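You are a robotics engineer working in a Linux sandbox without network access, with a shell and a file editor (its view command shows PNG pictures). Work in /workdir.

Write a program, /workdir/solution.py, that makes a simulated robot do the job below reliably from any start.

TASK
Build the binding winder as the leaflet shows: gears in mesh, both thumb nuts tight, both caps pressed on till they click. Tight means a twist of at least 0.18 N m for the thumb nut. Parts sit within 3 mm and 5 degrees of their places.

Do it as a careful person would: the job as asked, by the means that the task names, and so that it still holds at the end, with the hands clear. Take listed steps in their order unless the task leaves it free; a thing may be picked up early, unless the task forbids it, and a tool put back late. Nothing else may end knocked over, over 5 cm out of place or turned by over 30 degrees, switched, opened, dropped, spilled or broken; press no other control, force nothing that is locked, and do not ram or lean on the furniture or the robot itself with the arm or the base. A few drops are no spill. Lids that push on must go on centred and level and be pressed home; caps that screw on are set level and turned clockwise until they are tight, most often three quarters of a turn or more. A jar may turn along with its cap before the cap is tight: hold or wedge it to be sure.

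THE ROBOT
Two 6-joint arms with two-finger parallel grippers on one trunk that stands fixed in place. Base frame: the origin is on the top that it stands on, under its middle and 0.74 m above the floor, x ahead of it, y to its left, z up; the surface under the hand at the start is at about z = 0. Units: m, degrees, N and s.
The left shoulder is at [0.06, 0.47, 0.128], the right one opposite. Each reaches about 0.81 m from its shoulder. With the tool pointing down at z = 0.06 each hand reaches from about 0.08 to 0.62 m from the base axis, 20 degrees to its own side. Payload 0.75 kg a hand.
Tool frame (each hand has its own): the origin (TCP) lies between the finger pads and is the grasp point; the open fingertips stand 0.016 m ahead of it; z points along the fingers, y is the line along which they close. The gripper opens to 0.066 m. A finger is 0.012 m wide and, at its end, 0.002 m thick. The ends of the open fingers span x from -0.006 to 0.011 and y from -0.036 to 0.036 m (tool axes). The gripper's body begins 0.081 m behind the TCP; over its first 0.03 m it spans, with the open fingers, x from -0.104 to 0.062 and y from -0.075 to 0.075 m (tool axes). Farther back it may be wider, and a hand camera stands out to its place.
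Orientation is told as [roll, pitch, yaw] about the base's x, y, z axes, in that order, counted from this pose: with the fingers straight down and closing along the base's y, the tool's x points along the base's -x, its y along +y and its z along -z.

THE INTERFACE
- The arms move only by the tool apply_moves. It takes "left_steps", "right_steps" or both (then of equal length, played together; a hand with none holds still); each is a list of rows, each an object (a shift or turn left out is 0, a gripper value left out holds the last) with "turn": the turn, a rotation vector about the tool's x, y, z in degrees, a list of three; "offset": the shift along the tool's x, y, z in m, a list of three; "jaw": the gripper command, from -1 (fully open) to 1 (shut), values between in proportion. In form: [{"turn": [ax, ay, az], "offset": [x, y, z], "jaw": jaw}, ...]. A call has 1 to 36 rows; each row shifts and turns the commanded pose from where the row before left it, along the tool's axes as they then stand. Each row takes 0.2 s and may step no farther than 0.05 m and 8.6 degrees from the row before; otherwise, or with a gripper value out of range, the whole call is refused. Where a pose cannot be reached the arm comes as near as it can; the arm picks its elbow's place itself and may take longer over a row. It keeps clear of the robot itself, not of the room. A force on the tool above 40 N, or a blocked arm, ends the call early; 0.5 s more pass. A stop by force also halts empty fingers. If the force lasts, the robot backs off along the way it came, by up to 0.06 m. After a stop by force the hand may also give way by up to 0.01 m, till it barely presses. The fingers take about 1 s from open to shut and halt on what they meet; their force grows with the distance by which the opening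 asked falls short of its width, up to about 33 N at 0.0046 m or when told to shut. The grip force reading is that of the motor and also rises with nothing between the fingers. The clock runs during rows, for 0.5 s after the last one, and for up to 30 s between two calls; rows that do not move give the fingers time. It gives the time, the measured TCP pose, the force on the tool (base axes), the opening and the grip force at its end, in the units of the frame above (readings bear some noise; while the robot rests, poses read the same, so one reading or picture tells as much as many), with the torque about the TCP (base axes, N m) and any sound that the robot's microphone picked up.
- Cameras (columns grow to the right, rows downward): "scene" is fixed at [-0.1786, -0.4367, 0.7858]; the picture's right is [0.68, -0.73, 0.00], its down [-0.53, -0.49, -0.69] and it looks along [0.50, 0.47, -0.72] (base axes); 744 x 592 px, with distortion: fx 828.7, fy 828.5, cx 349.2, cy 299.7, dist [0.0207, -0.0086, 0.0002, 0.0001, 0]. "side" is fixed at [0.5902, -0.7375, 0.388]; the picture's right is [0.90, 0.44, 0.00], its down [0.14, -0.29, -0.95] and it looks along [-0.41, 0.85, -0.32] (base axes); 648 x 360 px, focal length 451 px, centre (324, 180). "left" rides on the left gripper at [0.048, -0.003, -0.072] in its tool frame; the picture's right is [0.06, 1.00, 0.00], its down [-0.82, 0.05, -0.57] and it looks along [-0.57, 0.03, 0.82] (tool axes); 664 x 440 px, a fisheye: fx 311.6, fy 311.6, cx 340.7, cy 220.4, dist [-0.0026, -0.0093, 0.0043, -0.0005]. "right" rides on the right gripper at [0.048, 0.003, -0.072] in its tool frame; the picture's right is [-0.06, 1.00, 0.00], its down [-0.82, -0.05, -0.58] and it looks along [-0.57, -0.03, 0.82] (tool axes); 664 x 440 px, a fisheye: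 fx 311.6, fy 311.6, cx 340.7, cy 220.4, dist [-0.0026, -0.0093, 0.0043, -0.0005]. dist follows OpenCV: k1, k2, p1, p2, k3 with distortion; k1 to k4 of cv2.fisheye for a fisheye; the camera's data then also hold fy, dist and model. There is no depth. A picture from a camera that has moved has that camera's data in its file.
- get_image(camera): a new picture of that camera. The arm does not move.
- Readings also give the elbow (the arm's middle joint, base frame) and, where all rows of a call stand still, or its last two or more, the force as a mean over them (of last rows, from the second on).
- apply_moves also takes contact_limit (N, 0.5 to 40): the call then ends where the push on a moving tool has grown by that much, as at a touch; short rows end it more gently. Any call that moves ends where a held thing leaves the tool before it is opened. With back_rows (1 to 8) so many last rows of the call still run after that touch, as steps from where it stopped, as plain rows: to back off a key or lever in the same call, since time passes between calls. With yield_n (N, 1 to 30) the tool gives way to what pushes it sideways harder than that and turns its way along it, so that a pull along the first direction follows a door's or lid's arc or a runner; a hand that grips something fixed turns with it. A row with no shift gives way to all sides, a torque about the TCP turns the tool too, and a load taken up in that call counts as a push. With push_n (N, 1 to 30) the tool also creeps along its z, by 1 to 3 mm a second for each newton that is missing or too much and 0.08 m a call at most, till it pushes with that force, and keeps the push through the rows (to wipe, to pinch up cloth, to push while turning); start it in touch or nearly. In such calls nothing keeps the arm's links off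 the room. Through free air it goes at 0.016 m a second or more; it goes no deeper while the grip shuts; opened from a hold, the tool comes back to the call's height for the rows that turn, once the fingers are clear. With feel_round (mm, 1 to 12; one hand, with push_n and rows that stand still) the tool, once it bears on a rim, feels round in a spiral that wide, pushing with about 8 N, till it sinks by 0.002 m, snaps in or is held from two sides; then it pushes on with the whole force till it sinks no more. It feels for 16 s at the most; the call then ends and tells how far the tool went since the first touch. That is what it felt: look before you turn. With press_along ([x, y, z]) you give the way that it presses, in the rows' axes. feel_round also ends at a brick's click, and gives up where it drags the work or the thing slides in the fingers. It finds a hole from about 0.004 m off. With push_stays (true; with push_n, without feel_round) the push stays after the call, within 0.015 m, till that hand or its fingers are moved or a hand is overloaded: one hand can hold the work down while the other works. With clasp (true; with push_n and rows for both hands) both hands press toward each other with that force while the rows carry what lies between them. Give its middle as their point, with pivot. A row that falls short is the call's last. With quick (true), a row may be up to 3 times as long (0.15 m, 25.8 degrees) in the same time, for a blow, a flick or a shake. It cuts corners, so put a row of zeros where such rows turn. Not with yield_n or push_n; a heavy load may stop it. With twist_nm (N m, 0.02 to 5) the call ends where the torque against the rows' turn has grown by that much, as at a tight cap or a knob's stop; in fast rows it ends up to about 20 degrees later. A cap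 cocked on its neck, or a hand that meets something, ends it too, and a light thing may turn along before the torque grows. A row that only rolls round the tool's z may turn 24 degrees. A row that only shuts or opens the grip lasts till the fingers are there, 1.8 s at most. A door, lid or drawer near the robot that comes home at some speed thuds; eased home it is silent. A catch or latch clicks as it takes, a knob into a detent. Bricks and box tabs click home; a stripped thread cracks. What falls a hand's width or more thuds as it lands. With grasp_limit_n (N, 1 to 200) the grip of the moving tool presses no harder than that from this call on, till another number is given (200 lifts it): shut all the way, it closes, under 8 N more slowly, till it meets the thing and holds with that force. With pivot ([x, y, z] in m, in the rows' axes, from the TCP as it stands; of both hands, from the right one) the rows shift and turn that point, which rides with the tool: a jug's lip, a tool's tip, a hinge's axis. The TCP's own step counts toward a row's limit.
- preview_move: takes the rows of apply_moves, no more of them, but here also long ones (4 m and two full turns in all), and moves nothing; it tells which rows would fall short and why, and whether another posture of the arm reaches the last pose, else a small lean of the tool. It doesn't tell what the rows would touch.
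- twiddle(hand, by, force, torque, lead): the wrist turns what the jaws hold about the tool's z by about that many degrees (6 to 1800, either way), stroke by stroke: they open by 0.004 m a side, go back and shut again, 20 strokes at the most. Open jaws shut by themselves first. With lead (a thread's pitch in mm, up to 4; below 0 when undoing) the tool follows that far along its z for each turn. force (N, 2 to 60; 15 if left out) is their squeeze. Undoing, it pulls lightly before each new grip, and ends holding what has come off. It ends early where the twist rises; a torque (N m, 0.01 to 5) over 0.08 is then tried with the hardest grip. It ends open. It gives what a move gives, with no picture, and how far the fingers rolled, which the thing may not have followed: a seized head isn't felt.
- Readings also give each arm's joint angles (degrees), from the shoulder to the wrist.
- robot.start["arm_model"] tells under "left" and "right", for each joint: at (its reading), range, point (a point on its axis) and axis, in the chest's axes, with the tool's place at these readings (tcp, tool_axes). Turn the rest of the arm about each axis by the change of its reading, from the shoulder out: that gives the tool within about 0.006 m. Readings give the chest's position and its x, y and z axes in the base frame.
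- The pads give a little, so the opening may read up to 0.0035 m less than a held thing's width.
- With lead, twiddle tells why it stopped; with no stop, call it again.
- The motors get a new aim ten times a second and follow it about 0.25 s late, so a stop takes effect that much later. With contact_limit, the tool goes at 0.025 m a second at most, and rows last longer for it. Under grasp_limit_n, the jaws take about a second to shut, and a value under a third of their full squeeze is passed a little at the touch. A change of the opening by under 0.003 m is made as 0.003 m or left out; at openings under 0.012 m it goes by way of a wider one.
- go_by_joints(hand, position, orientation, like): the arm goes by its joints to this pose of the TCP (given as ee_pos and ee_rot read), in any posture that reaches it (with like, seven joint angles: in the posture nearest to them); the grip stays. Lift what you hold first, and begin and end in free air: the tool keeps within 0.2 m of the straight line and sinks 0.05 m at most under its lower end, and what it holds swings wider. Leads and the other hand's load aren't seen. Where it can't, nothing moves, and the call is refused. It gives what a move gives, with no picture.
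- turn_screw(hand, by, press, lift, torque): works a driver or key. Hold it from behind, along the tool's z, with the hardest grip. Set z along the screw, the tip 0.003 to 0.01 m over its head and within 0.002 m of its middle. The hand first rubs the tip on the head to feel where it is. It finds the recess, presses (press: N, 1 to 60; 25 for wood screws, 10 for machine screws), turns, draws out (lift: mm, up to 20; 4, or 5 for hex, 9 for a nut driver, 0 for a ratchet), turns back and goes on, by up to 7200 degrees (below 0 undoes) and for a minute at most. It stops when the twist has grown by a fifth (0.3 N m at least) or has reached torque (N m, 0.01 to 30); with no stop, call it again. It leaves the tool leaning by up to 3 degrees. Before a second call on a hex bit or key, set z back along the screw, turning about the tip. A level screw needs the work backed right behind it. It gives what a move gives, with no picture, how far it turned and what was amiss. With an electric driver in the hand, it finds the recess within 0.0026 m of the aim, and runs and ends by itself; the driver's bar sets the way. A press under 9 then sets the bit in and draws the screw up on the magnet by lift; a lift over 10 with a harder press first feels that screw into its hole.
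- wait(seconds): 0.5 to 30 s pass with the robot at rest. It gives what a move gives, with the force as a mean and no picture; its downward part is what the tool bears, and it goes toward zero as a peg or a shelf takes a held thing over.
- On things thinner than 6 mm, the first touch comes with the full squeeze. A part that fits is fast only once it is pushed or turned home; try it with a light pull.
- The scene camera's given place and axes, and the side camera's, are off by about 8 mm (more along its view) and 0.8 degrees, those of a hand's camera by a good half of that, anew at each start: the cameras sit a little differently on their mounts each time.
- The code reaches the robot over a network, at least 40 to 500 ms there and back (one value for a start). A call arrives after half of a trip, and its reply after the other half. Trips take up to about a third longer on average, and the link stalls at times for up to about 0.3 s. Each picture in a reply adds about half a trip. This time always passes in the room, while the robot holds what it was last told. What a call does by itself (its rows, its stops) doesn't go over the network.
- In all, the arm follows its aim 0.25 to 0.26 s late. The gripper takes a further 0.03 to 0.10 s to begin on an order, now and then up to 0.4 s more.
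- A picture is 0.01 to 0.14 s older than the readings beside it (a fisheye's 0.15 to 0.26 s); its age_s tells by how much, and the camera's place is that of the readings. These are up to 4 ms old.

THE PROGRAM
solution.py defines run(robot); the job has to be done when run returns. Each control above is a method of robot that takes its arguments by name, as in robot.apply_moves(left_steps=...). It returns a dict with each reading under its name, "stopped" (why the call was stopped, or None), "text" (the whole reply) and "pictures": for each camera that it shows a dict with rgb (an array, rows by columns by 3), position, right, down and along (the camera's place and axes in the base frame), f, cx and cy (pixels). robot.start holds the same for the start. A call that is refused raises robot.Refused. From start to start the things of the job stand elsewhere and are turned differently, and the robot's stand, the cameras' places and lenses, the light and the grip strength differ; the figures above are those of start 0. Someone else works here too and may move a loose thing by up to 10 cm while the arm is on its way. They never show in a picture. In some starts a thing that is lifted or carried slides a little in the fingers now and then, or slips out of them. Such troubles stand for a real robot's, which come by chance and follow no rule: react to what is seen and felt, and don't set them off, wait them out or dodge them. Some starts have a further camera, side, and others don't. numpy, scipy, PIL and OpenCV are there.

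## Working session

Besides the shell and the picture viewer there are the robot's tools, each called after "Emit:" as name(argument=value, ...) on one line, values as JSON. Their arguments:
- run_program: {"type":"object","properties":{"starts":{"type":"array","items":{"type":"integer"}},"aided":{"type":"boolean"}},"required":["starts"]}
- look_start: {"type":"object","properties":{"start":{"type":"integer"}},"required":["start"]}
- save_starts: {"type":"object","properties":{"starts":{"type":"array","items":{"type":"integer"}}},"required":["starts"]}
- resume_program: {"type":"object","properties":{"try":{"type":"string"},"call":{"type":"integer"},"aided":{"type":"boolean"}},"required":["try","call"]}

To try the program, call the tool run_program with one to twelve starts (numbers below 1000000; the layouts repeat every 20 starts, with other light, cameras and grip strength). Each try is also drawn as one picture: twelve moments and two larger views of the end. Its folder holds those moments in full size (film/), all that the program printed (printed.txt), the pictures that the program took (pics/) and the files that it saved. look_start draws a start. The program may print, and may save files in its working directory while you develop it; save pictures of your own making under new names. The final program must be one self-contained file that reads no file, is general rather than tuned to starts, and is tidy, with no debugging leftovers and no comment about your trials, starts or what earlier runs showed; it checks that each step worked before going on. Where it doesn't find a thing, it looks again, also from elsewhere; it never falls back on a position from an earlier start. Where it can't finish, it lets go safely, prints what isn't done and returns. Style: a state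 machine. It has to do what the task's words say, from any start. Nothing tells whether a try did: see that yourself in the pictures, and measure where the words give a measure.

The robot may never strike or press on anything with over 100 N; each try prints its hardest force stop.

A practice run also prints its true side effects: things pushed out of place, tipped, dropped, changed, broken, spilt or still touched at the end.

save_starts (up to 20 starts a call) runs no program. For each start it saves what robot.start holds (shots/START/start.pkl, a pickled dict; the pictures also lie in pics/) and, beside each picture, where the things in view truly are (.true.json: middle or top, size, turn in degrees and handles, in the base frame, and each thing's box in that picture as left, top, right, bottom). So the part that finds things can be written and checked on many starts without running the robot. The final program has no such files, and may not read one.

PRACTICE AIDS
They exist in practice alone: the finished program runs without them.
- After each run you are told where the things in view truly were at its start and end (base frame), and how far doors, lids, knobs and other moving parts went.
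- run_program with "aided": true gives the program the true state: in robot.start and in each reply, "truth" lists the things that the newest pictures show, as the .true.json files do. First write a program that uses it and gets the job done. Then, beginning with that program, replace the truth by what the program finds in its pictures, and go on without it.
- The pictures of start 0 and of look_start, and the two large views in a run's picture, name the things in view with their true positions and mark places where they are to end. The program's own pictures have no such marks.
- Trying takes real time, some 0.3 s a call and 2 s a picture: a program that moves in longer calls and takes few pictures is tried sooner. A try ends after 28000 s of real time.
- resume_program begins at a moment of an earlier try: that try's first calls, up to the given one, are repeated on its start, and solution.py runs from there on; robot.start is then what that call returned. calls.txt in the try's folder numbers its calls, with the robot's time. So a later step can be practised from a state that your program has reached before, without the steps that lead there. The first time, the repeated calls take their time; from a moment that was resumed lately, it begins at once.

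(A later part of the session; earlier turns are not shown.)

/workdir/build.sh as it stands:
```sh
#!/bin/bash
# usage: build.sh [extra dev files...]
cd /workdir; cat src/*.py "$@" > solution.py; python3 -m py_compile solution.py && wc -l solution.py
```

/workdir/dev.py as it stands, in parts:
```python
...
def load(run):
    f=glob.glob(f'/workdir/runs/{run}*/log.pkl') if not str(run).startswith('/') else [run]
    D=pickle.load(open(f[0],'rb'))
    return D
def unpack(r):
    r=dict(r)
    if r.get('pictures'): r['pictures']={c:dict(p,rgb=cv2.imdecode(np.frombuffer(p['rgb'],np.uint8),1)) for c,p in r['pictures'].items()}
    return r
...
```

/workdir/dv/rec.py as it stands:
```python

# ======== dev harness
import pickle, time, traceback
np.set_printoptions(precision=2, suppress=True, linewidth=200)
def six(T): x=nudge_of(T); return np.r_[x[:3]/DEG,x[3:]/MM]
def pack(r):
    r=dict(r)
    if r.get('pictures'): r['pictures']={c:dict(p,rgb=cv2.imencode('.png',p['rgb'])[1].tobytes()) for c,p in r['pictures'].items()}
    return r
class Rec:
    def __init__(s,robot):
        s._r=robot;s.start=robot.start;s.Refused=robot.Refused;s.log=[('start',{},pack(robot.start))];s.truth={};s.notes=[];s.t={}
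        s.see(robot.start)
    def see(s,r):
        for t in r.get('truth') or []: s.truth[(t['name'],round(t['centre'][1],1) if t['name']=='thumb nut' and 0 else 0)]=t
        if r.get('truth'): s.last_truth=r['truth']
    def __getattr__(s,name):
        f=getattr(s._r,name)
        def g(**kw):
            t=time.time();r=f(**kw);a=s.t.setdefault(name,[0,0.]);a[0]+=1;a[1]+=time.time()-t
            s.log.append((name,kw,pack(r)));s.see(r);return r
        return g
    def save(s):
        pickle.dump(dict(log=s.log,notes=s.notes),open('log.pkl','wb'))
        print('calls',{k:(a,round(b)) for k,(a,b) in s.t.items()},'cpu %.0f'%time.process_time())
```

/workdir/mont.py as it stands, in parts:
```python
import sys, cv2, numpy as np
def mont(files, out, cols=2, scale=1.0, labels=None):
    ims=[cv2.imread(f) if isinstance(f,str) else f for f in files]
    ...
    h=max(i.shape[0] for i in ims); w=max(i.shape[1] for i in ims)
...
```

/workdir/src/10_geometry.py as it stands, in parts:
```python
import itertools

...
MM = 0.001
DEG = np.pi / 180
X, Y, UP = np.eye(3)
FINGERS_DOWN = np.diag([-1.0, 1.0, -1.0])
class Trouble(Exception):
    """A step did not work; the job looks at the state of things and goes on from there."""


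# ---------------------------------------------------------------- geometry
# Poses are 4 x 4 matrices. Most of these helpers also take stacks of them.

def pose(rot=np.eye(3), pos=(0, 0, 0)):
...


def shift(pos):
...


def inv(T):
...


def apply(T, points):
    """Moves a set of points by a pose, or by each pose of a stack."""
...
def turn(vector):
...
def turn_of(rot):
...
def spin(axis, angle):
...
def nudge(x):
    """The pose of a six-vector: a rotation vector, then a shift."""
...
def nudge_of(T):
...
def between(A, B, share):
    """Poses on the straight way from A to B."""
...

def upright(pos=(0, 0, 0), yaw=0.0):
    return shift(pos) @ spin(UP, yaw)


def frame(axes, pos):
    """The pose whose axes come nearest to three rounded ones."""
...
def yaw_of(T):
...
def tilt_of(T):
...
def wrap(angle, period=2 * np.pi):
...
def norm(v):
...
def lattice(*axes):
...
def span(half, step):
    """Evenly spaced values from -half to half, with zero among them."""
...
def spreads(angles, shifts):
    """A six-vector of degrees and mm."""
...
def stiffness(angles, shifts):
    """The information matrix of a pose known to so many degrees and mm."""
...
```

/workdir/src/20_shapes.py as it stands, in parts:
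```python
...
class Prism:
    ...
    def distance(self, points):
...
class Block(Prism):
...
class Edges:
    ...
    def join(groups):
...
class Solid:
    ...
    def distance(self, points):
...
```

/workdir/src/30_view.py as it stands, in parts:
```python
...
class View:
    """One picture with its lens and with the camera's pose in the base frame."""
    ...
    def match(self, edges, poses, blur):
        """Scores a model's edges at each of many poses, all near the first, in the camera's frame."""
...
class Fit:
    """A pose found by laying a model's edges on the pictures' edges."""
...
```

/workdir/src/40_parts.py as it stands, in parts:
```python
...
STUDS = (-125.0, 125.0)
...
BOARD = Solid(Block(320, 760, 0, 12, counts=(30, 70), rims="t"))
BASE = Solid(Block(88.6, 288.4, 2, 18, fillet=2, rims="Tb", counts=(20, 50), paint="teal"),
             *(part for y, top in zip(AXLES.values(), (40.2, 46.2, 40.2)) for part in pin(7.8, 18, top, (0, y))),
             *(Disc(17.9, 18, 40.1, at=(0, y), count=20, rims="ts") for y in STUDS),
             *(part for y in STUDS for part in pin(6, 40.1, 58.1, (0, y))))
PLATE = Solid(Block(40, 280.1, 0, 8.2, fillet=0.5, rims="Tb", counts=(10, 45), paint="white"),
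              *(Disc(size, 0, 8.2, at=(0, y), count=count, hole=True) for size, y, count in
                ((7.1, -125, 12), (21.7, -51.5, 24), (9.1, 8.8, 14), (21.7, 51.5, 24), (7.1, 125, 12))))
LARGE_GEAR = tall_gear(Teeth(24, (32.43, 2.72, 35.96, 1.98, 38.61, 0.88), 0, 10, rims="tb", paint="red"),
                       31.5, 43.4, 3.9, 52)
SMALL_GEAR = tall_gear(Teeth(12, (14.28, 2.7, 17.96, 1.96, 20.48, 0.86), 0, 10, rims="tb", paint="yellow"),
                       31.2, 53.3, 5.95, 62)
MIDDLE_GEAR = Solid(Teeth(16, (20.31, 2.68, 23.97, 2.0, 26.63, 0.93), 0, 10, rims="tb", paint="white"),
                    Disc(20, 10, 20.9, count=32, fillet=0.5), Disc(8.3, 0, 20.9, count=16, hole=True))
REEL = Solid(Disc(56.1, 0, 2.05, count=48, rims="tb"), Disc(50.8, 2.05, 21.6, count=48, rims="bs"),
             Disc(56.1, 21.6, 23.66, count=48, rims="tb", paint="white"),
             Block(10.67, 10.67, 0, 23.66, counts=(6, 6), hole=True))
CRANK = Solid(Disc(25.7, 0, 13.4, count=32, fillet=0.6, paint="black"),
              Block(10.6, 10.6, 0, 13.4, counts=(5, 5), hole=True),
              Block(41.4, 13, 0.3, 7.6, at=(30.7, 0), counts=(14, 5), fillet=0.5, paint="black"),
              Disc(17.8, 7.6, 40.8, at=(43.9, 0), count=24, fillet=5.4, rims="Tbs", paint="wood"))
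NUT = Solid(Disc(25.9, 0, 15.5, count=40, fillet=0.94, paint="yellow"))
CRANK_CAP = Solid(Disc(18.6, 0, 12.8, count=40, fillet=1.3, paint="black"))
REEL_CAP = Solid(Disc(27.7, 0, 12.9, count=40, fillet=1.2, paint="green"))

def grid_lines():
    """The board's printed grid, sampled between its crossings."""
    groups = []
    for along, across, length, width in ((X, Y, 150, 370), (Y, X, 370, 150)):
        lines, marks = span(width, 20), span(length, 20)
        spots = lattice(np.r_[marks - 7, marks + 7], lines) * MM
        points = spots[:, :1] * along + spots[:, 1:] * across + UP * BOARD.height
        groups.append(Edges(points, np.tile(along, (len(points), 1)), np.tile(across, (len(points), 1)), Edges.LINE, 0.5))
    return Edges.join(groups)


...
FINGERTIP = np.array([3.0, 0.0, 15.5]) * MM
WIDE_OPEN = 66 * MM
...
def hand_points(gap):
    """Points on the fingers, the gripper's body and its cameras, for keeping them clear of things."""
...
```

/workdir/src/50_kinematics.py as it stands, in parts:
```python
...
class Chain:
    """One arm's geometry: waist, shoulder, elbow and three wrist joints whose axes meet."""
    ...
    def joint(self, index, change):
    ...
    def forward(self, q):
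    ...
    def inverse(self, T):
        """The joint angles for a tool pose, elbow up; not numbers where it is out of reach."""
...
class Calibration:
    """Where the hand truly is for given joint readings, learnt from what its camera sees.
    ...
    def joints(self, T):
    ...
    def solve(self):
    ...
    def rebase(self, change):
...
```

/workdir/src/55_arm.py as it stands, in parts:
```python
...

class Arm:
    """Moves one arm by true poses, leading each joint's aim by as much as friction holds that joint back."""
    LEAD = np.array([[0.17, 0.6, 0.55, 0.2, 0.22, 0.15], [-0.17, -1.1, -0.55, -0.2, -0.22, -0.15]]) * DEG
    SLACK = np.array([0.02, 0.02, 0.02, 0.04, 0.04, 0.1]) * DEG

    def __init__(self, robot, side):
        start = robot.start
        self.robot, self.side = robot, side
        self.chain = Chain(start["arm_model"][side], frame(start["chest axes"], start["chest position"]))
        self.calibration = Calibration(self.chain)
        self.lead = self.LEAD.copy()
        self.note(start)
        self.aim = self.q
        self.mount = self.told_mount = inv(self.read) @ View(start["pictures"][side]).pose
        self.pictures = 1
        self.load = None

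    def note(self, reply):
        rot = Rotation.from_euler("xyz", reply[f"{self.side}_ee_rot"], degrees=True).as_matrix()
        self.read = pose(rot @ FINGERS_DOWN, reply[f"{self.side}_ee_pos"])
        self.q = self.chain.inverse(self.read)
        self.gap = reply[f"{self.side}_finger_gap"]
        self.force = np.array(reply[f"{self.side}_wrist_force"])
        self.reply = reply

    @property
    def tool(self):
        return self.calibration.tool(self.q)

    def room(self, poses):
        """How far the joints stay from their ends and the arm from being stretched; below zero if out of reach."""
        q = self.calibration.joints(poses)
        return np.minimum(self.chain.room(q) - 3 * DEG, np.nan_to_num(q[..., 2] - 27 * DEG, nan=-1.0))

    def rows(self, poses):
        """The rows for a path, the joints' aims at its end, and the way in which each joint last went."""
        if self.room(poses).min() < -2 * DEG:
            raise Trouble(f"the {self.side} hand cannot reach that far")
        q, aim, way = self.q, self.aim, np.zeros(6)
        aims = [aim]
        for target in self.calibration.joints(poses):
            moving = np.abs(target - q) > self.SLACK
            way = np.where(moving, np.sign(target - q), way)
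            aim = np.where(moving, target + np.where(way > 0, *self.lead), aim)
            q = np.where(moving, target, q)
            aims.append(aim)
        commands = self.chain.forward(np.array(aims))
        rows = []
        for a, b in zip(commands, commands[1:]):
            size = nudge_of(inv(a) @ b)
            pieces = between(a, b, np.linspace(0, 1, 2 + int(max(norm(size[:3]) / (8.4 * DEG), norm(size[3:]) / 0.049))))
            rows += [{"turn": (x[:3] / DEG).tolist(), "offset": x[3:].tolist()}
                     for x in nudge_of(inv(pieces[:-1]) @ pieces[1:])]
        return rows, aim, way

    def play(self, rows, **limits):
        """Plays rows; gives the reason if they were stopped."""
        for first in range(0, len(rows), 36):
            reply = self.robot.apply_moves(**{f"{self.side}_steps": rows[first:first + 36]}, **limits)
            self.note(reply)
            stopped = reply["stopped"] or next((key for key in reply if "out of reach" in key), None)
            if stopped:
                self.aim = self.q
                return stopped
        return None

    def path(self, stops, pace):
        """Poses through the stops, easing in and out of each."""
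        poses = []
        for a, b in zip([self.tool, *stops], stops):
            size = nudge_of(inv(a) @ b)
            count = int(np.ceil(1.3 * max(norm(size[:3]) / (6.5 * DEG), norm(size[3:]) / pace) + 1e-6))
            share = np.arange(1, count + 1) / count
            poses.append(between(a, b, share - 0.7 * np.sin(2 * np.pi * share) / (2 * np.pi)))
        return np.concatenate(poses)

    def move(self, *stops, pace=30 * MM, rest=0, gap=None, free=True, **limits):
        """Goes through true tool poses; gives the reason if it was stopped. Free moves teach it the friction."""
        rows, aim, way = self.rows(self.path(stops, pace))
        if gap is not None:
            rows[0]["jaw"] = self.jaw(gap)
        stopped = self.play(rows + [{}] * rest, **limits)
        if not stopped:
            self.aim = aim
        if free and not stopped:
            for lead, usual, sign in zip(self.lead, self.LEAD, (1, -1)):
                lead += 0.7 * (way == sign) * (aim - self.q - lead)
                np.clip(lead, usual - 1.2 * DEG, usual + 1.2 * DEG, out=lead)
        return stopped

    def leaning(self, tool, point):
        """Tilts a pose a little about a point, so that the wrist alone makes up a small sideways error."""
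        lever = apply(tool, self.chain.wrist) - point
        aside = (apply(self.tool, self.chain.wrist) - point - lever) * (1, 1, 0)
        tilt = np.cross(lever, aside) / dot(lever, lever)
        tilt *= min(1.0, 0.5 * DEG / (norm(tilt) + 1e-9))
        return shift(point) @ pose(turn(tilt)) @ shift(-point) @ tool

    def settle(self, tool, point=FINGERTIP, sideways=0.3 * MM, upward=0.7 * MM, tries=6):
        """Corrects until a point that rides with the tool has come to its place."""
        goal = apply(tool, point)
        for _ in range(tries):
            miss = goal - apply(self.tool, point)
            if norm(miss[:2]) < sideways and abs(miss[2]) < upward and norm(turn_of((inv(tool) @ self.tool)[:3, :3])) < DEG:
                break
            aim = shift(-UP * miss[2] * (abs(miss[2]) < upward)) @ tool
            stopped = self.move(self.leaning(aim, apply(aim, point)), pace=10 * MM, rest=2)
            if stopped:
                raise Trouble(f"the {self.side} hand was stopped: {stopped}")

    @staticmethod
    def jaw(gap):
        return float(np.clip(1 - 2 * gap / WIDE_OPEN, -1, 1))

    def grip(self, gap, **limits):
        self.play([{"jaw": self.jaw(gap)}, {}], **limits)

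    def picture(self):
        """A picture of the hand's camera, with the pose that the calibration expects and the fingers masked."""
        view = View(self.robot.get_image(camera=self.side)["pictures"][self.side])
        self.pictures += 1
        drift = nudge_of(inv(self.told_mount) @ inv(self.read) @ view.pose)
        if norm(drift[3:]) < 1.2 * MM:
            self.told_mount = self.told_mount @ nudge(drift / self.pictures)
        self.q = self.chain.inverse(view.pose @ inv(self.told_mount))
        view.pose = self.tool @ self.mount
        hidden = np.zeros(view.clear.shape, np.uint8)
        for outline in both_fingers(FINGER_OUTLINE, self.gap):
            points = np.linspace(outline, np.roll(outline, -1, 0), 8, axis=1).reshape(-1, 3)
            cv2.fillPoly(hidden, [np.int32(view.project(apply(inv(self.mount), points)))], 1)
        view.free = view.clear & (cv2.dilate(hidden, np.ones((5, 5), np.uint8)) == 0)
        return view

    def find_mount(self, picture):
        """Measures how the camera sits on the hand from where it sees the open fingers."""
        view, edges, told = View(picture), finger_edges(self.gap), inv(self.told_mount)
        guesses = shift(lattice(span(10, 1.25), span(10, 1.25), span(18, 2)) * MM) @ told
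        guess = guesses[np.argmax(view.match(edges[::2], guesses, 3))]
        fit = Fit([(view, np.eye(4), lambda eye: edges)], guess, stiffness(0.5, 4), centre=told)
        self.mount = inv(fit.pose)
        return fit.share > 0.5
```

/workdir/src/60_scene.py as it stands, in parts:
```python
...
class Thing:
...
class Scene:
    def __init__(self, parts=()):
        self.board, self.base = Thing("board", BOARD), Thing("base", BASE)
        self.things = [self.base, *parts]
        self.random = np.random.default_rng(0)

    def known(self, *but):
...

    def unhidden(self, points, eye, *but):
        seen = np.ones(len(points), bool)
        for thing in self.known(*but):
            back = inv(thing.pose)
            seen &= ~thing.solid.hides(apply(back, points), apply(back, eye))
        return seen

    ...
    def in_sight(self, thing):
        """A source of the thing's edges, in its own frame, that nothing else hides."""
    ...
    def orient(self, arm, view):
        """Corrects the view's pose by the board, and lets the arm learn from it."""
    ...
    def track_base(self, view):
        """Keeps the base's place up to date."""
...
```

```bash
cd /workdir; cp src/55_arm.py old/55_arm_v1.py; python3 - <<'E'
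s=open('src/55_arm.py').read()
head=s[:s.index('class Arm:')]
tail=s[s.index('    def picture(self):'):]
mid='''class Arm:
    """Moves one arm by true poses, leading each joint's aim by as much as friction holds that joint back."""
    LEAD = np.array([0.12, 0.75, 0.4, 0.15, 0.15, 0.15]) * DEG
    SLACK = np.array([0.01, 0.02, 0.02, 0.04, 0.04, 0.1]) * DEG
    SHOULDER, WRIST = [1], [3, 4, 5]

    def __init__(self, robot, side):
        start = robot.start
        self.robot, self.side = robot, side
        self.chain = Chain(start["arm_model"][side], frame(start["chest axes"], start["chest position"]))
        self.calibration = Calibration(self.chain)
        self.note(start)
        self.aim, self.aim_known = self.q, True
        self.sag = np.array([0, -0.2, 0, 0, 0, 0]) * DEG
        self.mount = self.told_mount = inv(self.read) @ View(start["pictures"][side]).pose
        self.pictures = 1
        self.load = None

    def note(self, reply):
        rot = Rotation.from_euler("xyz", reply[f"{self.side}_ee_rot"], degrees=True).as_matrix()
        self.read = pose(rot @ FINGERS_DOWN, reply[f"{self.side}_ee_pos"])
        self.q = self.chain.inverse(self.read)
        self.gap = reply[f"{self.side}_finger_gap"]
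        self.reply = reply

    def forget_aim(self):
        """After a stop, or a call that steers by itself, the aim lies somewhere near the readings."""
        self.aim, self.aim_known = self.q + self.sag, False

    @property
    def tool(self):
        return self.calibration.tool(self.q)

    def room(self, poses):
        """How far the joints stay from their ends and the arm from being stretched; below zero if out of reach."""
        q = self.calibration.joints(poses)
        return np.minimum(self.chain.room(q) - 3 * DEG, np.nan_to_num(q[..., 2] - 27 * DEG, nan=-1.0))

    def rows(self, aims):
        """The rows that take the aim through these joint angles."""
        commands = self.chain.forward(np.vstack([self.aim, aims]))
        rows = []
        for a, b in zip(commands, commands[1:]):
            size = nudge_of(inv(a) @ b)
            pieces = between(a, b, np.linspace(0, 1, 2 + int(max(norm(size[:3]) / (8.4 * DEG), norm(size[3:]) / 0.049))))
            rows += [{"turn": (x[:3] / DEG).tolist(), "offset": x[3:].tolist()}
                     for x in nudge_of(inv(pieces[:-1]) @ pieces[1:])]
        return rows

    def allowed(self, poses):
        """Whether the robot would take this path without meeting itself."""
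        rows = self.rows(self.calibration.joints(poses[np.linspace(0, len(poses) - 1, 8).astype(int)]))
        steps = nudge(np.array([np.r_[np.multiply(row["turn"], DEG), row["offset"]] for row in rows]))
        steps = nudge_of(np.array([np.linalg.multi_dot([np.eye(4), *group])
                                   for group in np.array_split(steps, min(len(steps), 30))]))
        rows = [{"turn": (x[:3] / DEG).tolist(), "offset": x[3:].tolist()} for x in steps]
        return not any("fall short" in key for key in self.robot.preview_move(**{f"{self.side}_steps": rows}))

    def play(self, rows, **limits):
        """Plays rows; gives the reason if they were stopped."""
        for first in range(0, len(rows), 36):
            reply = self.robot.apply_moves(**{f"{self.side}_steps": rows[first:first + 36]}, **limits)
            self.note(reply)
            stopped = reply["stopped"] or next((key for key in reply if "out of reach" in key), None)
            if stopped:
                self.forget_aim()
                return stopped
        return None

    def follow(self, path, gap=None, free=True):
        """Goes through joint angles, a row for each. Moves through free air teach it how the joints sag."""
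        q, aim, way, aims = self.q, self.aim, np.zeros(6), []
        for target in path:
            moving = np.abs(target - q) > self.SLACK
            way = np.where(moving, np.sign(target - q), way)
            aim = np.where(moving, target + self.sag + way * self.LEAD, aim)
            q = np.where(moving, target, q)
            aims.append(aim)
        rows = self.rows(aims)
        if gap is not None:
            rows[0]["jaw"] = self.jaw(gap)
        stopped = self.play(rows + [{}])
        if stopped:
            raise Stopped(f"the {self.side} hand was stopped: {stopped}")
        self.aim = aim
        surprise = free * (way != 0) * (q - self.q)
        if self.aim_known:
            self.sag = self.sag + 0.5 * np.clip(surprise, -DEG, DEG)
        else:
            self.aim, self.aim_known = aim - surprise, bool(free and way[:3].all())

    @staticmethod
    def line(a, b, pace):
        """Poses on the straight way from a to b, easing in and out."""
        size = nudge_of(inv(a) @ b)
        return between(a, b, eased(max(norm(size[:3]) / (6.5 * DEG), norm(size[3:]) / pace)))

    def sweep(self, a, b):
        """Like a line, but the hand turns the way round that its joints allow."""
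        ends = self.calibration.joints(np.array([a, b]))
        if np.isnan(ends).any():
            return np.array([a, b])
        swing = max(np.abs(ends[1] - ends[0]).max(), norm(turn_of(a[:3, :3].T @ b[:3, :3])))
        share = eased(max(swing / (6.5 * DEG), norm((b - a)[:3, 3]) / (30 * MM)))[:, None]
        turned = self.calibration.tool(ends[0] + share * (ends[1] - ends[0]))
        return pose(turned[:, :3, :3], a[:3, 3] + share * (b - a)[:3, 3])

    def go(self, poses, **how):
        if self.room(poses).min() < -2.5 * DEG:
            raise Trouble(f"the {self.side} hand cannot reach that far")
        self.follow(self.calibration.joints(poses), **how)

    def move(self, goal, pace=15 * MM, **how):
        self.go(self.line(self.tool, goal, pace), **how)

    def slopes(self, point):
        """How a point that rides with the tool shifts, and how the tool's yaw turns, for each joint."""
        varied = self.calibration.tool(self.q + 1e-5 * np.eye(6))
        shifts = apply(varied, point) - apply(self.tool, point)
        return np.c_[shifts, turn_of(varied[:, :3, :3] @ self.tool[:3, :3].T)[:, 2]].T / 1e-5

    def trim(self, joints, change, rows=3, **how):
        """Moves a few joints while friction keeps the others where they are."""
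        step = np.zeros(6)
        step[joints] = change
        self.follow(self.q + step * np.linspace(0, 1, rows + 1)[1:, None], **how)

    def sink(self, point, depth, **how):
        """Lowers a point by the shoulder alone, which keeps it on a known line."""
        self.trim(self.SHOULDER, -depth / self.slopes(point)[2, self.SHOULDER], rows=5, **how)

    def sinking_way(self, point):
        way = self.slopes(point)[:3, self.SHOULDER[0]]
        return -way / way[2]

    def settle(self, tool, point=FINGERTIP, sideways=0.5 * MM, upward=1.2 * MM, twist=0.6 * DEG, tries=7):
        """Corrects until a point that rides with the tool has come to its place; the last bit by the wrist."""
        for _ in range(tries):
            miss = apply(tool, point) - apply(self.tool, point)
            askew = turn_of(tool[:3, :3] @ self.tool[:3, :3].T)
            if norm(askew[:2]) > 1.3 * DEG or norm(miss[:2]) > 3 * MM or abs(miss[2]) > 4 * MM:
                self.move(tool, pace=2 * MM)
            elif abs(miss[2]) > upward:
                self.sink(point, -miss[2])
            elif norm(miss[:2]) > sideways or abs(askew[2]) > twist:
                slopes = self.slopes(point)[np.ix_([0, 1, 3], self.WRIST)]
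                self.trim(self.WRIST, np.linalg.solve(slopes, np.r_[miss[:2], askew[2]]))
            else:
                break

    @staticmethod
    def jaw(gap):
        return float(np.clip(1 - 2 * gap / WIDE_OPEN, -1, 1))

    def grip(self, gap, **limits):
        self.play([{"jaw": self.jaw(gap)}, {}], **limits)

'''
open('src/55_arm.py','w').write(head+mid+tail)
g=open('src/10_geometry.py').read()
g=g.replace('''goes on from there."""
''','''goes on from there."""


class Stopped(Trouble):
    """The robot ended a move early."""
''')
g=g.replace('''def upright(pos''','''def eased(steps):
    """Shares of a way that start and end slowly and never rise by more than one step."""
    count = int(np.ceil(1.7 * steps + 1e-6))
    share = np.arange(1, count + 1) / count
    return share - 0.7 * np.sin(2 * np.pi * share) / (2 * np.pi)


def upright(pos''')
open('src/10_geometry.py','w').write(g)
E
cat > t.py <<'E'
from dev import *
import json
for k in range(20):
    T={}
    for c in('left','right','side','scene'):
        try:
            for t in json.load(open(f'shots/{k}/pics/000_{c}.true.json'))['things']:T[t['name']]=t
        except FileNotFoundError: pass
    l=T.get('winder leaflet');print(k,l['centre'],l['size'],l['yaw'],T['grey project board']['centre'][:2],sorted(n for n in T if not any(w in n for w in('gear','cap','nut','reel','crank','plate','winder','board','flag'))))
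E
python3 t.py
```

```text
0 [0.629, 0.033, 0.133] [0.42, 0.193, 0.265] -91.0 [0.35, 0.05] []
1 [0.625, 0.1, 0.133] [0.42, 0.193, 0.265] -90.0 [0.35, 0.1] []
2 [0.625, 0.05, 0.133] [0.42, 0.193, 0.265] -90.0 [0.35, 0.05] []
3 [0.625, 0.05, 0.133] [0.42, 0.193, 0.265] -90.0 [0.35, 0.05] []
4 [0.623, 0.056, 0.133] [0.42, 0.193, 0.265] -90.0 [0.35, 0.05] []
5 [0.631, 0.053, 0.133] [0.42, 0.193, 0.265] -90.0 [0.35, 0.05] []
6 [0.627, 0.031, 0.133] [0.42, 0.193, 0.265] -89.0 [0.35, 0.05] []
7 [0.625, 0.05, 0.133] [0.42, 0.193, 0.265] -90.0 [0.35, 0.05] []
8 [0.625, 0.032, 0.133] [0.42, 0.193, 0.265] -90.0 [0.35, 0.05] []
9 [0.625, 0.05, 0.133] [0.42, 0.193, 0.265] -90.0 [0.35, 0.05] []
10 [0.628, 0.111, 0.133] [0.42, 0.193, 0.265] -89.0 [0.35, 0.1] []
11 [0.629, 0.045, 0.133] [0.42, 0.193, 0.265] -91.0 [0.35, 0.05] []
12 [0.625, 0.05, 0.133] [0.42, 0.193, 0.265] -90.0 [0.35, 0.05] []
13 [0.629, 0.028, 0.133] [0.42, 0.193, 0.265] -89.0 [0.35, 0.05] []
14 [0.625, 0.05, 0.133] [0.42, 0.193, 0.265] -90.0 [0.35, 0.05] []
15 [0.625, 0.05, 0.133] [0.42, 0.193, 0.265] -90.0 [0.35, 0.05] []
16 [0.623, 0.026, 0.133] [0.42, 0.193, 0.265] -90.0 [0.35, 0.05] []
17 [0.625, 0.05, 0.133] [0.42, 0.193, 0.265] -90.0 [0.35, 0.05] []
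18 [0.63, 0.012, 0.133] [0.42, 0.193, 0.265] -89.0 [0.35, 0.05] []
19 [0.625, 0.05, 0.133] [0.42, 0.193, 0.265] -90.0 [0.35, 0.05] []
```

```bash
cd /workdir; python3 - <<'E'
s=open('src/60_scene.py').read()
s=s.replace('''        self.board, self.base = Thing("board", BOARD), Thing("base", BASE)
        self.things = [self.base, *parts]
''','''        self.board, self.base = Thing("board", BOARD), Thing("base", BASE)
        self.leaflet, self.sticks = Thing("leaflet", LEAFLET), Thing("sticks", STICKS)
        self.things = [self.base, self.leaflet, self.sticks, *parts]
''')
s=s.replace('''    def unhidden(self''','''    def clearance(self, points, *but):
        """How far the nearest of these points stays from the table, the robot's trunk and all that is known."""
        points = points.reshape(-1, 3)
        nearest = min(points[:, 2].min(), norm(points[:, :2]).min() - TRUNK_RADIUS)
        for thing in [self.board, *self.known(*but)]:
            local = apply(inv(thing.pose), points)
            near = (norm(local[:, :2]) < thing.solid.reach + nearest) & (local[:, 2] < thing.solid.height + nearest)
            if near.any():
                nearest = min(nearest, thing.solid.distance(local[near]).min())
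        return nearest

    def unhidden(self''')
open('src/60_scene.py','w').write(s)
s=open('src/40_parts.py').read()
s=s.replace('''

def grid_lines''','''STICKS = Solid(*(Block(64, 9, -12, 0, at=(0, y)) for y in (-85, 85)))
LEAFLET = Solid(Block(315, 420, -30, 0, at=(157.5, 0), rims="t"))
LEAFLET_SLOPE = 57 * DEG
TRUNK_RADIUS = 60 * MM


def grid_lines''',1)
open('src/40_parts.py','w').write(s)
E
cat > src/65_kit.py <<'E'


# ---------------------------------------------------------------- the parts and where they belong

class Part(Thing):
    """A piece of the kit. `seat` is its place along and above the base, `width` and `tips` say where the fingers take
    it, `gates` are the heights above the seat at which it has to slip over something; all in mm."""
    symmetry = 0.0
    grasp_yaws = np.arange(0, 360, 15)
    leans = seat_leans = (0, 15, -15, 30, -30)
    pinch = FINGERTIP
    twist = 3 * DEG

    def __init__(self, name, solid, seat, width, tips, gates, mate=None):
        super().__init__(name, solid)
        self.seat = np.array([0, *seat]) * MM
        self.width, self.tips, self.gates = width * MM, tips * MM, np.array(gates) * MM
        self.mate = mate
        self.seated = self.done = False

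    def yaws(self, base):
        """The yaws, counted from the base's, at which it fits."""
        return np.arange(0, 360, 15) * DEG

    def seats(self, base):
        return base.pose @ upright(self.seat, self.yaws(base))

    def nearest_seat(self, base, near):
        seats = self.seats(base)
        return seats[np.argmin(np.abs(yaw_of(inv(seats) @ near)))]

    def grasps(self, leans):
        """Poses of the tool in the part's frame, and how far each leans."""
        yaw, lean = lattice(self.grasp_yaws, leans).T * DEG
        height = self.tips + 5.5 * MM * np.abs(np.sin(lean))
        return upright(height[:, None] * UP, yaw) @ spin(Y, lean) @ pose(FINGERS_DOWN) @ shift(-self.pinch), lean

    def opening(self, slack):
        return min(self.width + 2 * slack, WIDE_OPEN)

    def corners(self):
        """Points round its foot."""
        return np.vstack([prism.points[::3] + UP * prism.z0 for prism in self.solid.prisms if not prism.hole])


class Gear(Part):
    twist = 0.6 * DEG

    def __init__(self, *args, **kw):
        super().__init__(*args, **kw)
        self.pitch = self.solid.prisms[0].pitch
        self.symmetry = self.pitch if self.solid is MIDDLE_GEAR else np.pi / 2

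    def yaws(self, base):
        if self.mate is None:
            return np.arange(4) * np.pi / 2
        ahead = wrap(yaw_of(inv(base.pose) @ self.mate.pose) - np.pi / 2, self.mate.pitch) / self.mate.pitch
        return -np.pi / 2 + self.pitch * (np.arange(round(2 * np.pi / self.pitch)) + 0.5 - ahead)


class Plate(Part):
    symmetry = 2 * np.pi
    grasp_yaws = (90, 270)
    leans = seat_leans = (0, 10, -10, 20, -20)
    twist = 0.2 * DEG

    def yaws(self, base):
        return np.zeros(1)


class Nut(Part):
    seat_leans = (0,)
    pinch = FINGERTIP - 2 * MM * X


class Reel(Part):
    symmetry = np.pi / 2
    twist = 0.8 * DEG

    def yaws(self, base):
        return yaw_of(inv(base.pose) @ self.mate.pose) + np.arange(4) * np.pi / 2


class Crank(Reel):
    symmetry = 2 * np.pi
    grasp_yaws = np.r_[span(45, 15), 180 + span(45, 15)]

    def yaws(self, base):
        yaws = super().yaws(base)
        return yaws[[np.argmin(np.sin(yaws))]]


class Cap(Part):
    pass


def kit():
    """The parts in the leaflet's order."""
    large = Gear("large gear", LARGE_GEAR, (-51.5, 18), 19.6, 13.5, (22.2,))
    middle = Gear("middle gear", MIDDLE_GEAR, (9, 18), 20, 13, (28.2, 10), large)
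    small = Gear("small gear", SMALL_GEAR, (51.5, 18), 19.6, 13.5, (22.2, 10), middle)
    plate = Plate("bridge plate", PLATE, (0, 40.1), 40, 0.5, (18, 9.3, 6.1))
    nuts = [Nut("thumb nut", NUT, (y, 48.3), 25.9, 5, (9.8,)) for y in STUDS]
    reel = Reel("reel", REEL, (51.5, 49.2), 56.1, 15, (22.1,), small)
    crank = Crank("crank", CRANK, (-51.5, 49.5), 25.7, 3.5, (11.9,), large)
    return [large, middle, small, plate, *nuts, reel, crank,
            Cap("crank cap", CRANK_CAP, (-51.5, 62.9), 18.6, 3.5, (7.1,), large),
            Cap("reel cap", REEL_CAP, (51.5, 72.9), 27.7, 3.5, (7.1,), small)]
E
cat > src/70_plan.py <<'E'


# ---------------------------------------------------------------- planning

class Move(typing.NamedTuple):
    """An arm, its tool's pose in the part's frame, and where the part is to go."""
    arm: Arm
    grasp: np.ndarray
    goal: np.ndarray
    to_seat: bool


class Planner:
    SLACK = 7 * MM
    HOVER = 45 * MM

    def __init__(self, scene, arms):
        self.scene, self.arms = scene, arms
        self.shunned = []

    def effort(self, arm, tools):
        """Grows as the arm comes to be stretched or twisted; endless where it cannot work or lift."""
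        q = arm.calibration.joints(tools) / DEG
        cost = (np.maximum(55 - q[..., 2], 0) / 15) ** 2 + (q[..., 3] / 50) ** 2 + (q[..., 5] / 130) ** 2
        able = (arm.room(tools) > 2 * DEG) & (arm.room(shift(UP * self.HOVER) @ tools) > 0)
        for other, tool in self.shunned:
            if other is arm:
                offset = nudge_of(inv(tool) @ tools)
                able &= (norm(offset[..., :3]) > 25 * DEG) | (norm(offset[..., 3:]) > 20 * MM)
        return np.where(able, cost, np.inf)

    def crowding(self, part, place, grasp):
        """Grows as the open hand comes near other things when it takes or leaves the part at this place."""
        hand = apply(place @ grasp, hand_points(part.opening(self.SLACK)))
        free = [self.scene.clearance(hand + place[:3, 2] * up * MM, part) for up in (3, 12, 25, 45)]
        if min(free) < 4.2 * MM:
            return np.inf
        return (max(12 * MM - min(free[1:]), 0) / (4 * MM)) ** 2

    def leg(self, part, start, goals, to_seat):
        """The easiest way to take the part from one place to one of the goals with a single grasp."""
        grasps, leans = part.grasps(part.seat_leans if to_seat else part.leans)
        best, least = None, np.inf
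        for arm in self.arms:
            costs = ((leans / (15 * DEG)) ** 2 + self.effort(arm, start @ grasps))[:, None]
            costs = costs + (1 + to_seat) * self.effort(arm, goals @ grasps[:, None])
            for index in np.argsort(costs.min(1)):
                if costs[index].min() >= least:
                    break
                taking = self.crowding(part, start, grasps[index])
                for choice in np.argsort(costs[index]):
                    cost = costs[index, choice] + taking
                    if cost < least:
                        cost += self.crowding(part, goals[choice], grasps[index])
                    if cost < least:
                        best, least = Move(arm, grasps[index], goals[choice], to_seat), cost
        return best, least

    def spots(self, part):
        """Free places on the board, those that both hands reach best first."""
        places = apply(self.scene.board.pose, lattice(span(120, 15), span(330, 30), (12,)) * MM)
        far = np.max([norm((places - arm.chain.points[1])[:, :2]) for arm in self.arms], 0)
        ring = apply(spin(UP, np.arange(12) * np.pi / 6), X * (part.solid.reach + 12 * MM)) + UP * 11 * MM
        for place in places[np.argsort(far)]:
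            if self.scene.clearance(np.vstack([ring, ring * (0.5, 0.5, 1), UP * 11 * MM]) + place, part) > 10 * MM:
                yield place

    def route(self, part):
        """The next move: straight to the seat where that is easy, else to a spot where it can be taken anew."""
        seats = part.seats(self.scene.base)
        best, least = self.leg(part, part.pose, seats, True)
        if least < 9:
            return best
        for place in itertools.islice(self.spots(part), 0, 18, 3):
            first, cost = self.leg(part, part.pose, upright(place, np.arange(12) * np.pi / 6), False)
            if first and cost + 5 < least:
                cost += 5 + self.leg(part, first.goal, seats, True)[1]
                if cost < least:
                    best, least = first, cost
        if best is None:
            raise Trouble(f"found no way to bring the {part.name} to its place")
        return best

    def way(self, arm, goal, gap):
        """Tool poses up, across and down to a goal, as low as is safe for the hand and its load."""
        start, load = arm.tool, arm.load
        points = hand_points(gap)
        if load:
            points = np.vstack([points, apply(load.in_hand, load.corners())])
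        lowest = min(start[2, 3], goal[2, 3])
        for margin in (15 * MM, 6 * MM):
            for level in np.arange(lowest, 0.26, 12 * MM):
                a, b = (shift(UP * max(level - T[2, 3], 0)) @ T for T in (start, goal))
                across = arm.sweep(a, b)
                dense = np.linspace(apply(np.array([a, *across[:-1]]), points), apply(across, points), 3)
                if arm.room(across).min() > -2 * DEG and self.scene.clearance(dense, load) > margin:
                    rise = [arm.line(start, a, 15 * MM)] * bool(level > start[2, 3])
                    fall = [arm.line(b, goal, 15 * MM)] * bool(level > goal[2, 3])
                    return np.concatenate([*rise, across, *fall])
        raise Trouble(f"found no free way for the {arm.side} hand")
E
sed -i 's/^import itertools$/import itertools\nimport typing/' src/10_geometry.py
cat > t.py <<'E'
from dev import *
import json
D=load('006');st=unpack(D['log'][0][2])
class Rb: start=st
A=[Arm(Rb,s) for s in('left','right')]
def truths(k):
    T={}
    for c in('left','right','side','scene'):
        try:
            for t in json.load(open(f'shots/{k}/pics/000_{c}.true.json'))['things']:T[t['name'],tuple(t['centre'])]=t
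        except FileNotFoundError: pass
    return list(T.values())
def seed(S,parts,T):
    g=lambda n:[t for t in T if t['name']==n]
    for th,n,z in((S.board,'grey project board',0),(S.base,'winder base',.012),(S.sticks,'bridge plate',.024)):
        t=g(n)[0];th.resting=upright((*t['centre'][:2],z),(t['yaw']+90)*DEG)
    t=g('winder leaflet')[0];S.leaflet.resting=upright((t['centre'][0]-.097,t['centre'][1],0),(t['yaw']+90)*DEG)@spin(Y,-LEAFLET_SLOPE)
    for p in parts:
        ts=sorted(g({'reel':'binding reel'}.get(p.name,p.name)),key=lambda t:t['centre'][1])
        if not ts: print('missing',p.name);continue
        t=ts[-1 if p.seat[1]>0 else 0];c=np.array(t['centre']);yaw=(t['yaw']+90*(p.name=='bridge plate'))*DEG
        ax=Y*-1 if c[0]<.25 else Y if c[0]>.48 else -X
        R=turn(ax*t['tilt']*DEG)@turn(UP*yaw)
        p.resting=pose(R,c-R@np.array([.02*(p.name=='crank'),0,t['size'][2]/2]))
if __name__=='__main__':
  for k in range(20):
    parts=kit();S=Scene(parts);seed(S,parts,truths(k));P=Planner(S,A);out=[];t0=time.time()
    for p in parts:
        if p.pose is None: p.resting=p.seats(S.base)[0];continue
        for n in range(3):
            try:m=P.route(p)
            except Trouble as e: out.append('FAIL '+p.name);p.resting=p.seats(S.base)[0];break
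            lean=np.degrees(np.arccos(-m.grasp[2,2]));out.append(f"{m.arm.side[0]}{lean:.0f}"+('' if m.to_seat else '>(%.0f,%.0f)'%tuple(m.goal[:2,3]*1000)));p.resting=m.goal
            if m.to_seat:break
    print(k,' '.join(out),'%.0fs'%(time.time()-t0))
E
cp t.py dv/plan_test.py; python3 t.py
```

```text
0 r0 l15 l0 l10 r0 l0 l0 r0 r0 l0 0s
1 r15 l0 l0 l0 r0 l0 l0 r15 r15 l0 0s
2 r0 l0 l0 l10 r0 l0 l0 r0 r0 l0 0s
3 r0 l0 l0 l10 r0 l0 l0 r15 r0 l0 0s
4 l0 l0 l0 l10 r15>(260,-130) r0 l0 l0 r0 r0 l0 1s
5 r0 l0 l0 l10 r0 l0 l0 r0 r0 l0 0s
6 r0 l0 l0 l10 r0 l0 l0 r0 r0 l0 0s
7 r0 l0 l0 l10 r0 l0 l0 r0 r0 l0 0s
8 r0 l0 l0 l10 r0 l0 l0 r0 l15 l0 0s
9 r0 l0 l0 l10 r0 l0 l0 r0 l0 l0 0s
10 l0 l0 l0 l0 r0 l0 l0 r15 r15 l0 0s
11 r0 l0 l0 l10 r0 l0 l0 r0 r0 l0 0s
12 l0 l0 l0 l10 r0 l0 l0 r0 r0 l0 0s
13 r0 l0 l0 l10 r0 l0 l0 r0 r0 l0 0s
14 r0 l0 l0 l10 r0 l0 l0 r0 r0 l0 0s
15 r0 l0 l0 l10 r15>(260,-130) r0 l0 l0 r0 r0 l0 1s
16 r0 l0 l0 l10 r0 l0 l0 r0 r0 l0 0s
17 r0 l0 l0 l10 r0 l0 l0 r0 r0 l0 0s
18 r0 l0 l0 l10 r0 l0 l0 r0 r0 l0 0s
19 r0 l0 l0 l10 r15>(260,-130) r0 l0 l0 r0 r0 l0 1s
```

```bash
cd /workdir; cat > src/80_skills.py <<'E'


# ---------------------------------------------------------------- skills

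def hand_at(x, y, z, yaw=0, lean=0):
    return upright((x, y, z), yaw * DEG) @ spin(Y, lean * DEG) @ pose(FINGERS_DOWN)


def say(*words):
    pass


class Worker:
    """Looks at, takes, carries and fits the parts with two arms, one at a time."""
    PARKING = {"left": hand_at(0.27, 0.40, 0.2, -15), "right": hand_at(0.27, -0.36, 0.2, 15)}

    def __init__(self, robot):
        self.robot = robot
        self.parts = kit()
        self.scene = Scene(self.parts)
        self.arms = [Arm(robot, side) for side in self.PARKING]
        self.planner = Planner(self.scene, self.arms)

    def look(self, arm):
        view = arm.picture()
        if self.scene.orient(arm, view):
            self.scene.track_base(view)
        return view

    def park(self, arm):
        goal = self.PARKING[arm.side]
        if norm((arm.tool - goal)[:3, 3]) > 40 * MM:
            arm.go(self.planner.way(arm, goal, arm.gap))

    def travel(self, arm, goal, gap=None):
        for other in self.arms:
            if other is not arm:
                self.park(other)
        poses = self.planner.way(arm, goal, max(gap or 0, arm.gap))
        if not arm.allowed(poses):
            raise Trouble(f"the {arm.side} arm would meet the robot on that way")
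        arm.go(poses, gap=gap)

    def take(self, move, part):
        arm, opening = move.arm, part.opening(Planner.SLACK)
        above = shift(UP * max(part.solid.height - part.tips + 12 * MM, Planner.HOVER))
        self.travel(arm, part.pose @ above @ move.grasp, opening)
        if not self.scene.refit(part, self.look(arm), 9 * MM):
            raise Trouble(f"the {part.name} is not where it was")
        grasp = self.planner.nearest_grasp(part, move.grasp, arm)
        arm.go(np.vstack([arm.line(arm.tool, part.pose @ above @ grasp, 5 * MM),
                          arm.line(part.pose @ above @ grasp, part.pose @ grasp, 10 * MM)]))
        if not self.scene.refit(part, self.look(arm), 3 * MM):
            raise Trouble(f"the {part.name} is not where it was")
        arm.settle(part.pose @ self.planner.nearest_grasp(part, grasp, arm), sideways=0.8 * MM, upward=MM, twist=1.5 * DEG)
        part.in_hand = inv(arm.tool) @ part.pose
        arm.grip(0)
        part.holder, arm.load = arm, part
        say("grip", arm.gap / MM)
        arm.move(shift(UP * 12 * MM) @ arm.tool, pace=5 * MM)
        self.check_load(arm)

    def check_load(self, arm):
        """Sees how the part lies in the fingers now."""
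        part = arm.load
        if abs(arm.gap - part.width + MM) > 3.5 * MM:
            raise Trouble(f"the {part.name} is not in the {arm.side} hand")
        view = self.look(arm)
        fit = Fit([(view, arm.mount, part.solid.edges)], part.in_hand, stiffness(2, 2), (10, 5, 2))
        say("held %.2f" % fit.share, nudge_of(inv(part.in_hand) @ fit.pose) / spreads(1, 1), view.oriented)
        part.in_hand = fit.pose

    def carry(self, arm, goal):
        self.travel(arm, goal @ inv(arm.load.in_hand))

    def let_go(self, arm):
        part = arm.load
        part.resting, part.holder, arm.load = part.pose, None, None
        arm.grip(part.opening(Planner.SLACK))

    def withdraw(self, arm, part):
        rise = max(part.solid.height - part.tips + 12 * MM, Planner.HOVER)
        clear = shift(UP * rise) @ arm.tool
        arm.move(clear if arm.room(clear) > -2 * DEG else between(arm.tool, clear, 0.7), pace=10 * MM)

    def put_down(self, arm, place):
        part = arm.load
        self.carry(arm, shift(UP * 15 * MM) @ place)
        self.check_load(arm)
        arm.move(shift(-UP * MM) @ place @ inv(part.in_hand), pace=3 * MM, free=False)
        self.let_go(arm)
        part.resting = upright((*part.pose[:2, 3], place[2, 3]), yaw_of(part.pose))
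        self.withdraw(arm, part)

    def height(self, part):
        return apply(inv(self.scene.base.pose), part.pose[:3, 3])[2] - part.seat[2]

    def seat_error(self, part):
        return nudge_of(inv(part.nearest_seat(self.scene.base, part.pose)) @ part.pose) / spreads(1, 1)

    def hold_at(self, part, height, offset=np.eye(4)):
        """The tool's pose that has the part so high above its seat."""
        return shift(UP * height) @ part.nearest_seat(self.scene.base, part.pose) @ offset @ inv(part.in_hand)

    def slip_over(self, arm, gate, offset):
        """Aims from just above a pin and lowers the part onto it."""
        part = arm.load
        arm.move(self.hold_at(part, gate + 4 * MM), pace=4 * MM)
        self.check_load(arm)
        foot = part.in_hand[:3, 3]
        start = shift(-2.5 * MM * arm.sinking_way(foot)) @ self.hold_at(part, gate, offset)
        arm.settle(start, foot, twist=part.twist)
        say("aimed", self.seat_error(part))
        arm.sink(foot, self.height(part) - gate + 3 * MM, free=False)

    def insert(self, arm, seat):
        part = arm.load
        self.carry(arm, shift(UP * (part.gates[0] + 14 * MM)) @ seat)
        self.check_load(arm)
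        for number, gate in enumerate(part.gates):
            for attempt, offset in enumerate(part.offsets(number)):
                if number == 0:
                    self.slip_over(arm, gate, offset)
                else:
                    if attempt:
                        arm.move(self.hold_at(part, gate + 2 * MM, offset), pace=2 * MM, free=False)
                    arm.move(self.hold_at(part, gate - 3 * MM, offset), pace=3 * MM, free=False)
                say("gate", gate / MM, attempt, self.seat_error(part), arm.reply[arm.side + "_wrist_force"])
                if self.height(part) < gate - 1.3 * MM:
                    break
            else:
                raise Trouble(f"the {part.name} does not go down")
E
python3 - <<'E'
s=open('/workdir/src/65_kit.py').read()
s=s.replace('''    def corners(self):''','''    def offsets(self, gate):
        """Where to aim, try after try, when it catches at a gate."""
        ring = [upright(apply(spin(UP, 2.4 * k), X * (0.5 + 0.1 * k) * MM)) for k in range(8)]
        return [np.eye(4)] * 2 + ring

    def corners(self):''')
s=s.replace('''            return np.arange(4) * np.pi / 2
''','''            return np.arange(4) * np.pi / 2
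''').replace('''0.5 - ahead)

''','''0.5 - ahead)

    def offsets(self, gate):
        return spin(UP, self.pitch * np.array([0, 0, 1, -1, 2, -2, 3, -3, 4]) / 8) if gate else super().offsets(gate)

''')
open('/workdir/src/65_kit.py','w').write(s)
s=open('/workdir/src/70_plan.py').read()
s=s.replace('''    def spots(self''','''    @staticmethod
    def nearest_grasp(part, grasp, arm):
        """The grasp, turned about the part's axis to suit the hand if the part is round."""
        return grasp

    def spots(self''')
open('/workdir/src/70_plan.py','w').write(s)
s=open('/workdir/src/60_scene.py').read()
s+='''
    def refit(self, thing, view, reach):
        """Finds a thing again near where it is believed to be."""
        start, source = thing.pose, self.in_sight(thing)
        offsets = lattice(span(reach, 1.5 * MM), span(reach, 1.5 * MM), (0,))
        guesses = start @ shift(offsets[np.argsort(norm(offsets))])
        edges = source(apply(inv(start), view.pose[:3, 3]))
        guess = guesses[np.argmax(view.match(edges, inv(view.pose) @ guesses, 2))]
        level = tilt_of(start) < 3 * DEG
        prior = stiffness((0.2, 0.2, 3), (4, 4, 0.4)) if level else stiffness(4, 3)
        fit = Fit([(view, view.pose, source)], guess, prior, (8, 4, 2))
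        say("refit %.2f %d" % (fit.share, fit.count), nudge_of(inv(start) @ fit.pose) / spreads(1, 1), view.oriented)
        if fit.share > 0.4:
            thing.resting = fit.pose
        return fit.share > 0.4
'''
open('/workdir/src/60_scene.py','w').write(s)
E
cat > dv/seed.py <<'E'
LINES=[]
def say(*w): LINES.append('%d '%(len(RR.log)-1)+' '.join(('%.1f'%x if isinstance(x,float) else str(np.round(x,1)) if isinstance(x,np.ndarray) else str(x)) for x in w))
def all_truth(R):
    T={}
    for n,kw,r in R.log:
        for t in r.get('truth') or []:
            T[t['name'],tuple(np.round(t['centre'][:2],2)) if t['name']=='thumb nut' else 0]=t
    return list(T.values())
def seed(S,parts,T):
    g=lambda n:[t for t in T if t['name']==n]
    b=g('winder base')[0];fix=S.base.pose@inv(upright((*b['centre'][:2],.012),(b['yaw']+90)*DEG))
    say('fix',six(fix))
    if abs(yaw_of(fix))>1: S.base.resting=S.base.pose@spin(UP,np.pi);fix=S.base.pose@inv(upright((*b['centre'][:2],.012),(b['yaw']+90)*DEG))
    t=g('bridge plate')[0];S.sticks.resting=fix@upright((*t['centre'][:2],.024),(t['yaw']+90)*DEG)
    t=g('winder leaflet')[0];S.leaflet.resting=fix@upright((t['centre'][0]-.097,t['centre'][1],0),(t['yaw']+90)*DEG)@spin(Y,-LEAFLET_SLOPE)
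    for p in parts:
        ts=sorted(g({'reel':'binding reel'}.get(p.name,p.name)),key=lambda t:t['centre'][1])
        t=ts[-1 if p.seat[1]>0 else 0];c=np.array(t['centre']);yaw=(t['yaw']+90*(p.name=='bridge plate'))*DEG
        ax=Y*-1 if c[0]<.25 else Y if c[0]>.48 else -X
        R=turn(ax*t['tilt']*DEG)@turn(UP*yaw)
        p.resting=fix@pose(R,c-R@np.array([.02*(p.name=='crank'),0,t['size'][2]/2]))
        if not t['tilt']:p.resting[2,3]=t['foot_top_z'][0]
def survey(W):
    L,Rr=W.arms;S=W.scene
    for a in W.arms:a.find_mount(W.robot.start['pictures'][a.side])
    Rr.move(W.PARKING['right'],pace=.03)
    for a,views in((L,((.28,.08,.19,0,0),(.42,.2,.16,10,10),(.40,.40,.16,-30,15),(.2,.38,.16,10,25),(.2,.16,.17,-20,25))),(Rr,((.28,-.05,.19,0,0),(.42,-.1,.16,-10,10),(.42,-.27,.16,30,15),(.2,-.24,.16,-10,25),(.21,-.04,.16,20,25)))):
        for p in views:
            a.go(a.sweep(a.tool,hand_at(*p)));v=W.look(a)
            if not v.oriented:say('not oriented',a.side,p)
        a.go(a.sweep(a.tool,W.PARKING[a.side]))
    st=np.mean([a.calibration.x[6:12] for a in W.arms],0);ch=inv(upright((st[3],st[4],0),st[2]))
    for a in W.arms:a.calibration.rebase(ch);a.calibration.solve();say('flange',a.calibration.x[12:]/spreads(1,1))
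    for t in(S.board,S.base):t.resting=ch@t.resting
def run(robot):
    global RR
    RR=R=Rec(robot)
    try: exp(R)
    except Exception: say(traceback.format_exc())
    open('lines.txt','w').write('\n'.join(LINES));R.save()
E
cat > dv/x3.py <<'E'
def extra(r): return {k:v for k,v in r.items() if not k.startswith(('left_','right_','chest','clock','pictures','text','truth')) and v is not None}
def exp(R):
    W=Worker(R);survey(W);S=W.scene;seed(S,W.parts,all_truth(R))
    for p in W.parts:
        say('=====',p.name);a=None
        try:
            while True:
                m=W.planner.route(p);a=m.arm;say(a.side,m.to_seat,'yaw',yaw_of(p.pose@m.grasp@pose(FINGERS_DOWN))/DEG,yaw_of(m.goal@m.grasp@pose(FINGERS_DOWN))/DEG)
                W.take(m,p)
                if m.to_seat:break
                W.put_down(a,m.goal)
            if isinstance(p,(Nut,Cap)):
                W.carry(a,shift(UP*(p.gates[0]+.014))@m.goal);W.check_load(a);W.slip_over(a,p.gates[0],np.eye(4));h=p.gates[0]-.003
                for k in range(8):
                    say('down',h/MM,W.seat_error(p),a.reply[a.side+'_wrist_force'],extra(a.reply))
                    if W.height(p)-h>(.002 if isinstance(p,Nut) else .0055):break
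                    h-=.002;a.move(W.hold_at(p,h),pace=2*MM,free=False)
                W.check_load(a);say('at',W.seat_error(p))
                if isinstance(p,Nut):
                    a.move(W.hold_at(p,W.height(p)-.0005),pace=2*MM,free=False);T=p.pose
                    for k in range(3):
                        r=R.twiddle(hand=a.side,by=540,force=20,torque=.25,lead=1);a.note(r);a.forget_aim();say('twiddle',extra(r),(a.tool[:3,3]-T[:3,3])/MM,a.gap/MM)
                        if r['stopped']:break
                    p.holder=a.load=None;p.resting=T;a.grip(p.opening(.007))
                else: W.let_go(a)
            else:
                W.insert(a,m.goal);a.move(W.hold_at(p,-.002),pace=3*MM,free=False);say('seated',W.seat_error(p),a.reply[a.side+'_wrist_force'],extra(a.reply));W.let_go(a)
            W.withdraw(a,p);p.resting=upright(apply(S.base.pose,p.seat),yaw_of(p.pose));S.refit(p,W.look(a),.002);say('end',W.seat_error(p))
        except Trouble as e:
            say('TROUBLE',e)
            if a:
                if a.load:W.let_go(a)
                W.withdraw(a,p)
    for a in W.arms:W.park(a);say('sag',a.sag/DEG)
E
./build.sh dv/rec.py dv/seed.py dv/x3.py
```

```text
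1528 solution.py
```

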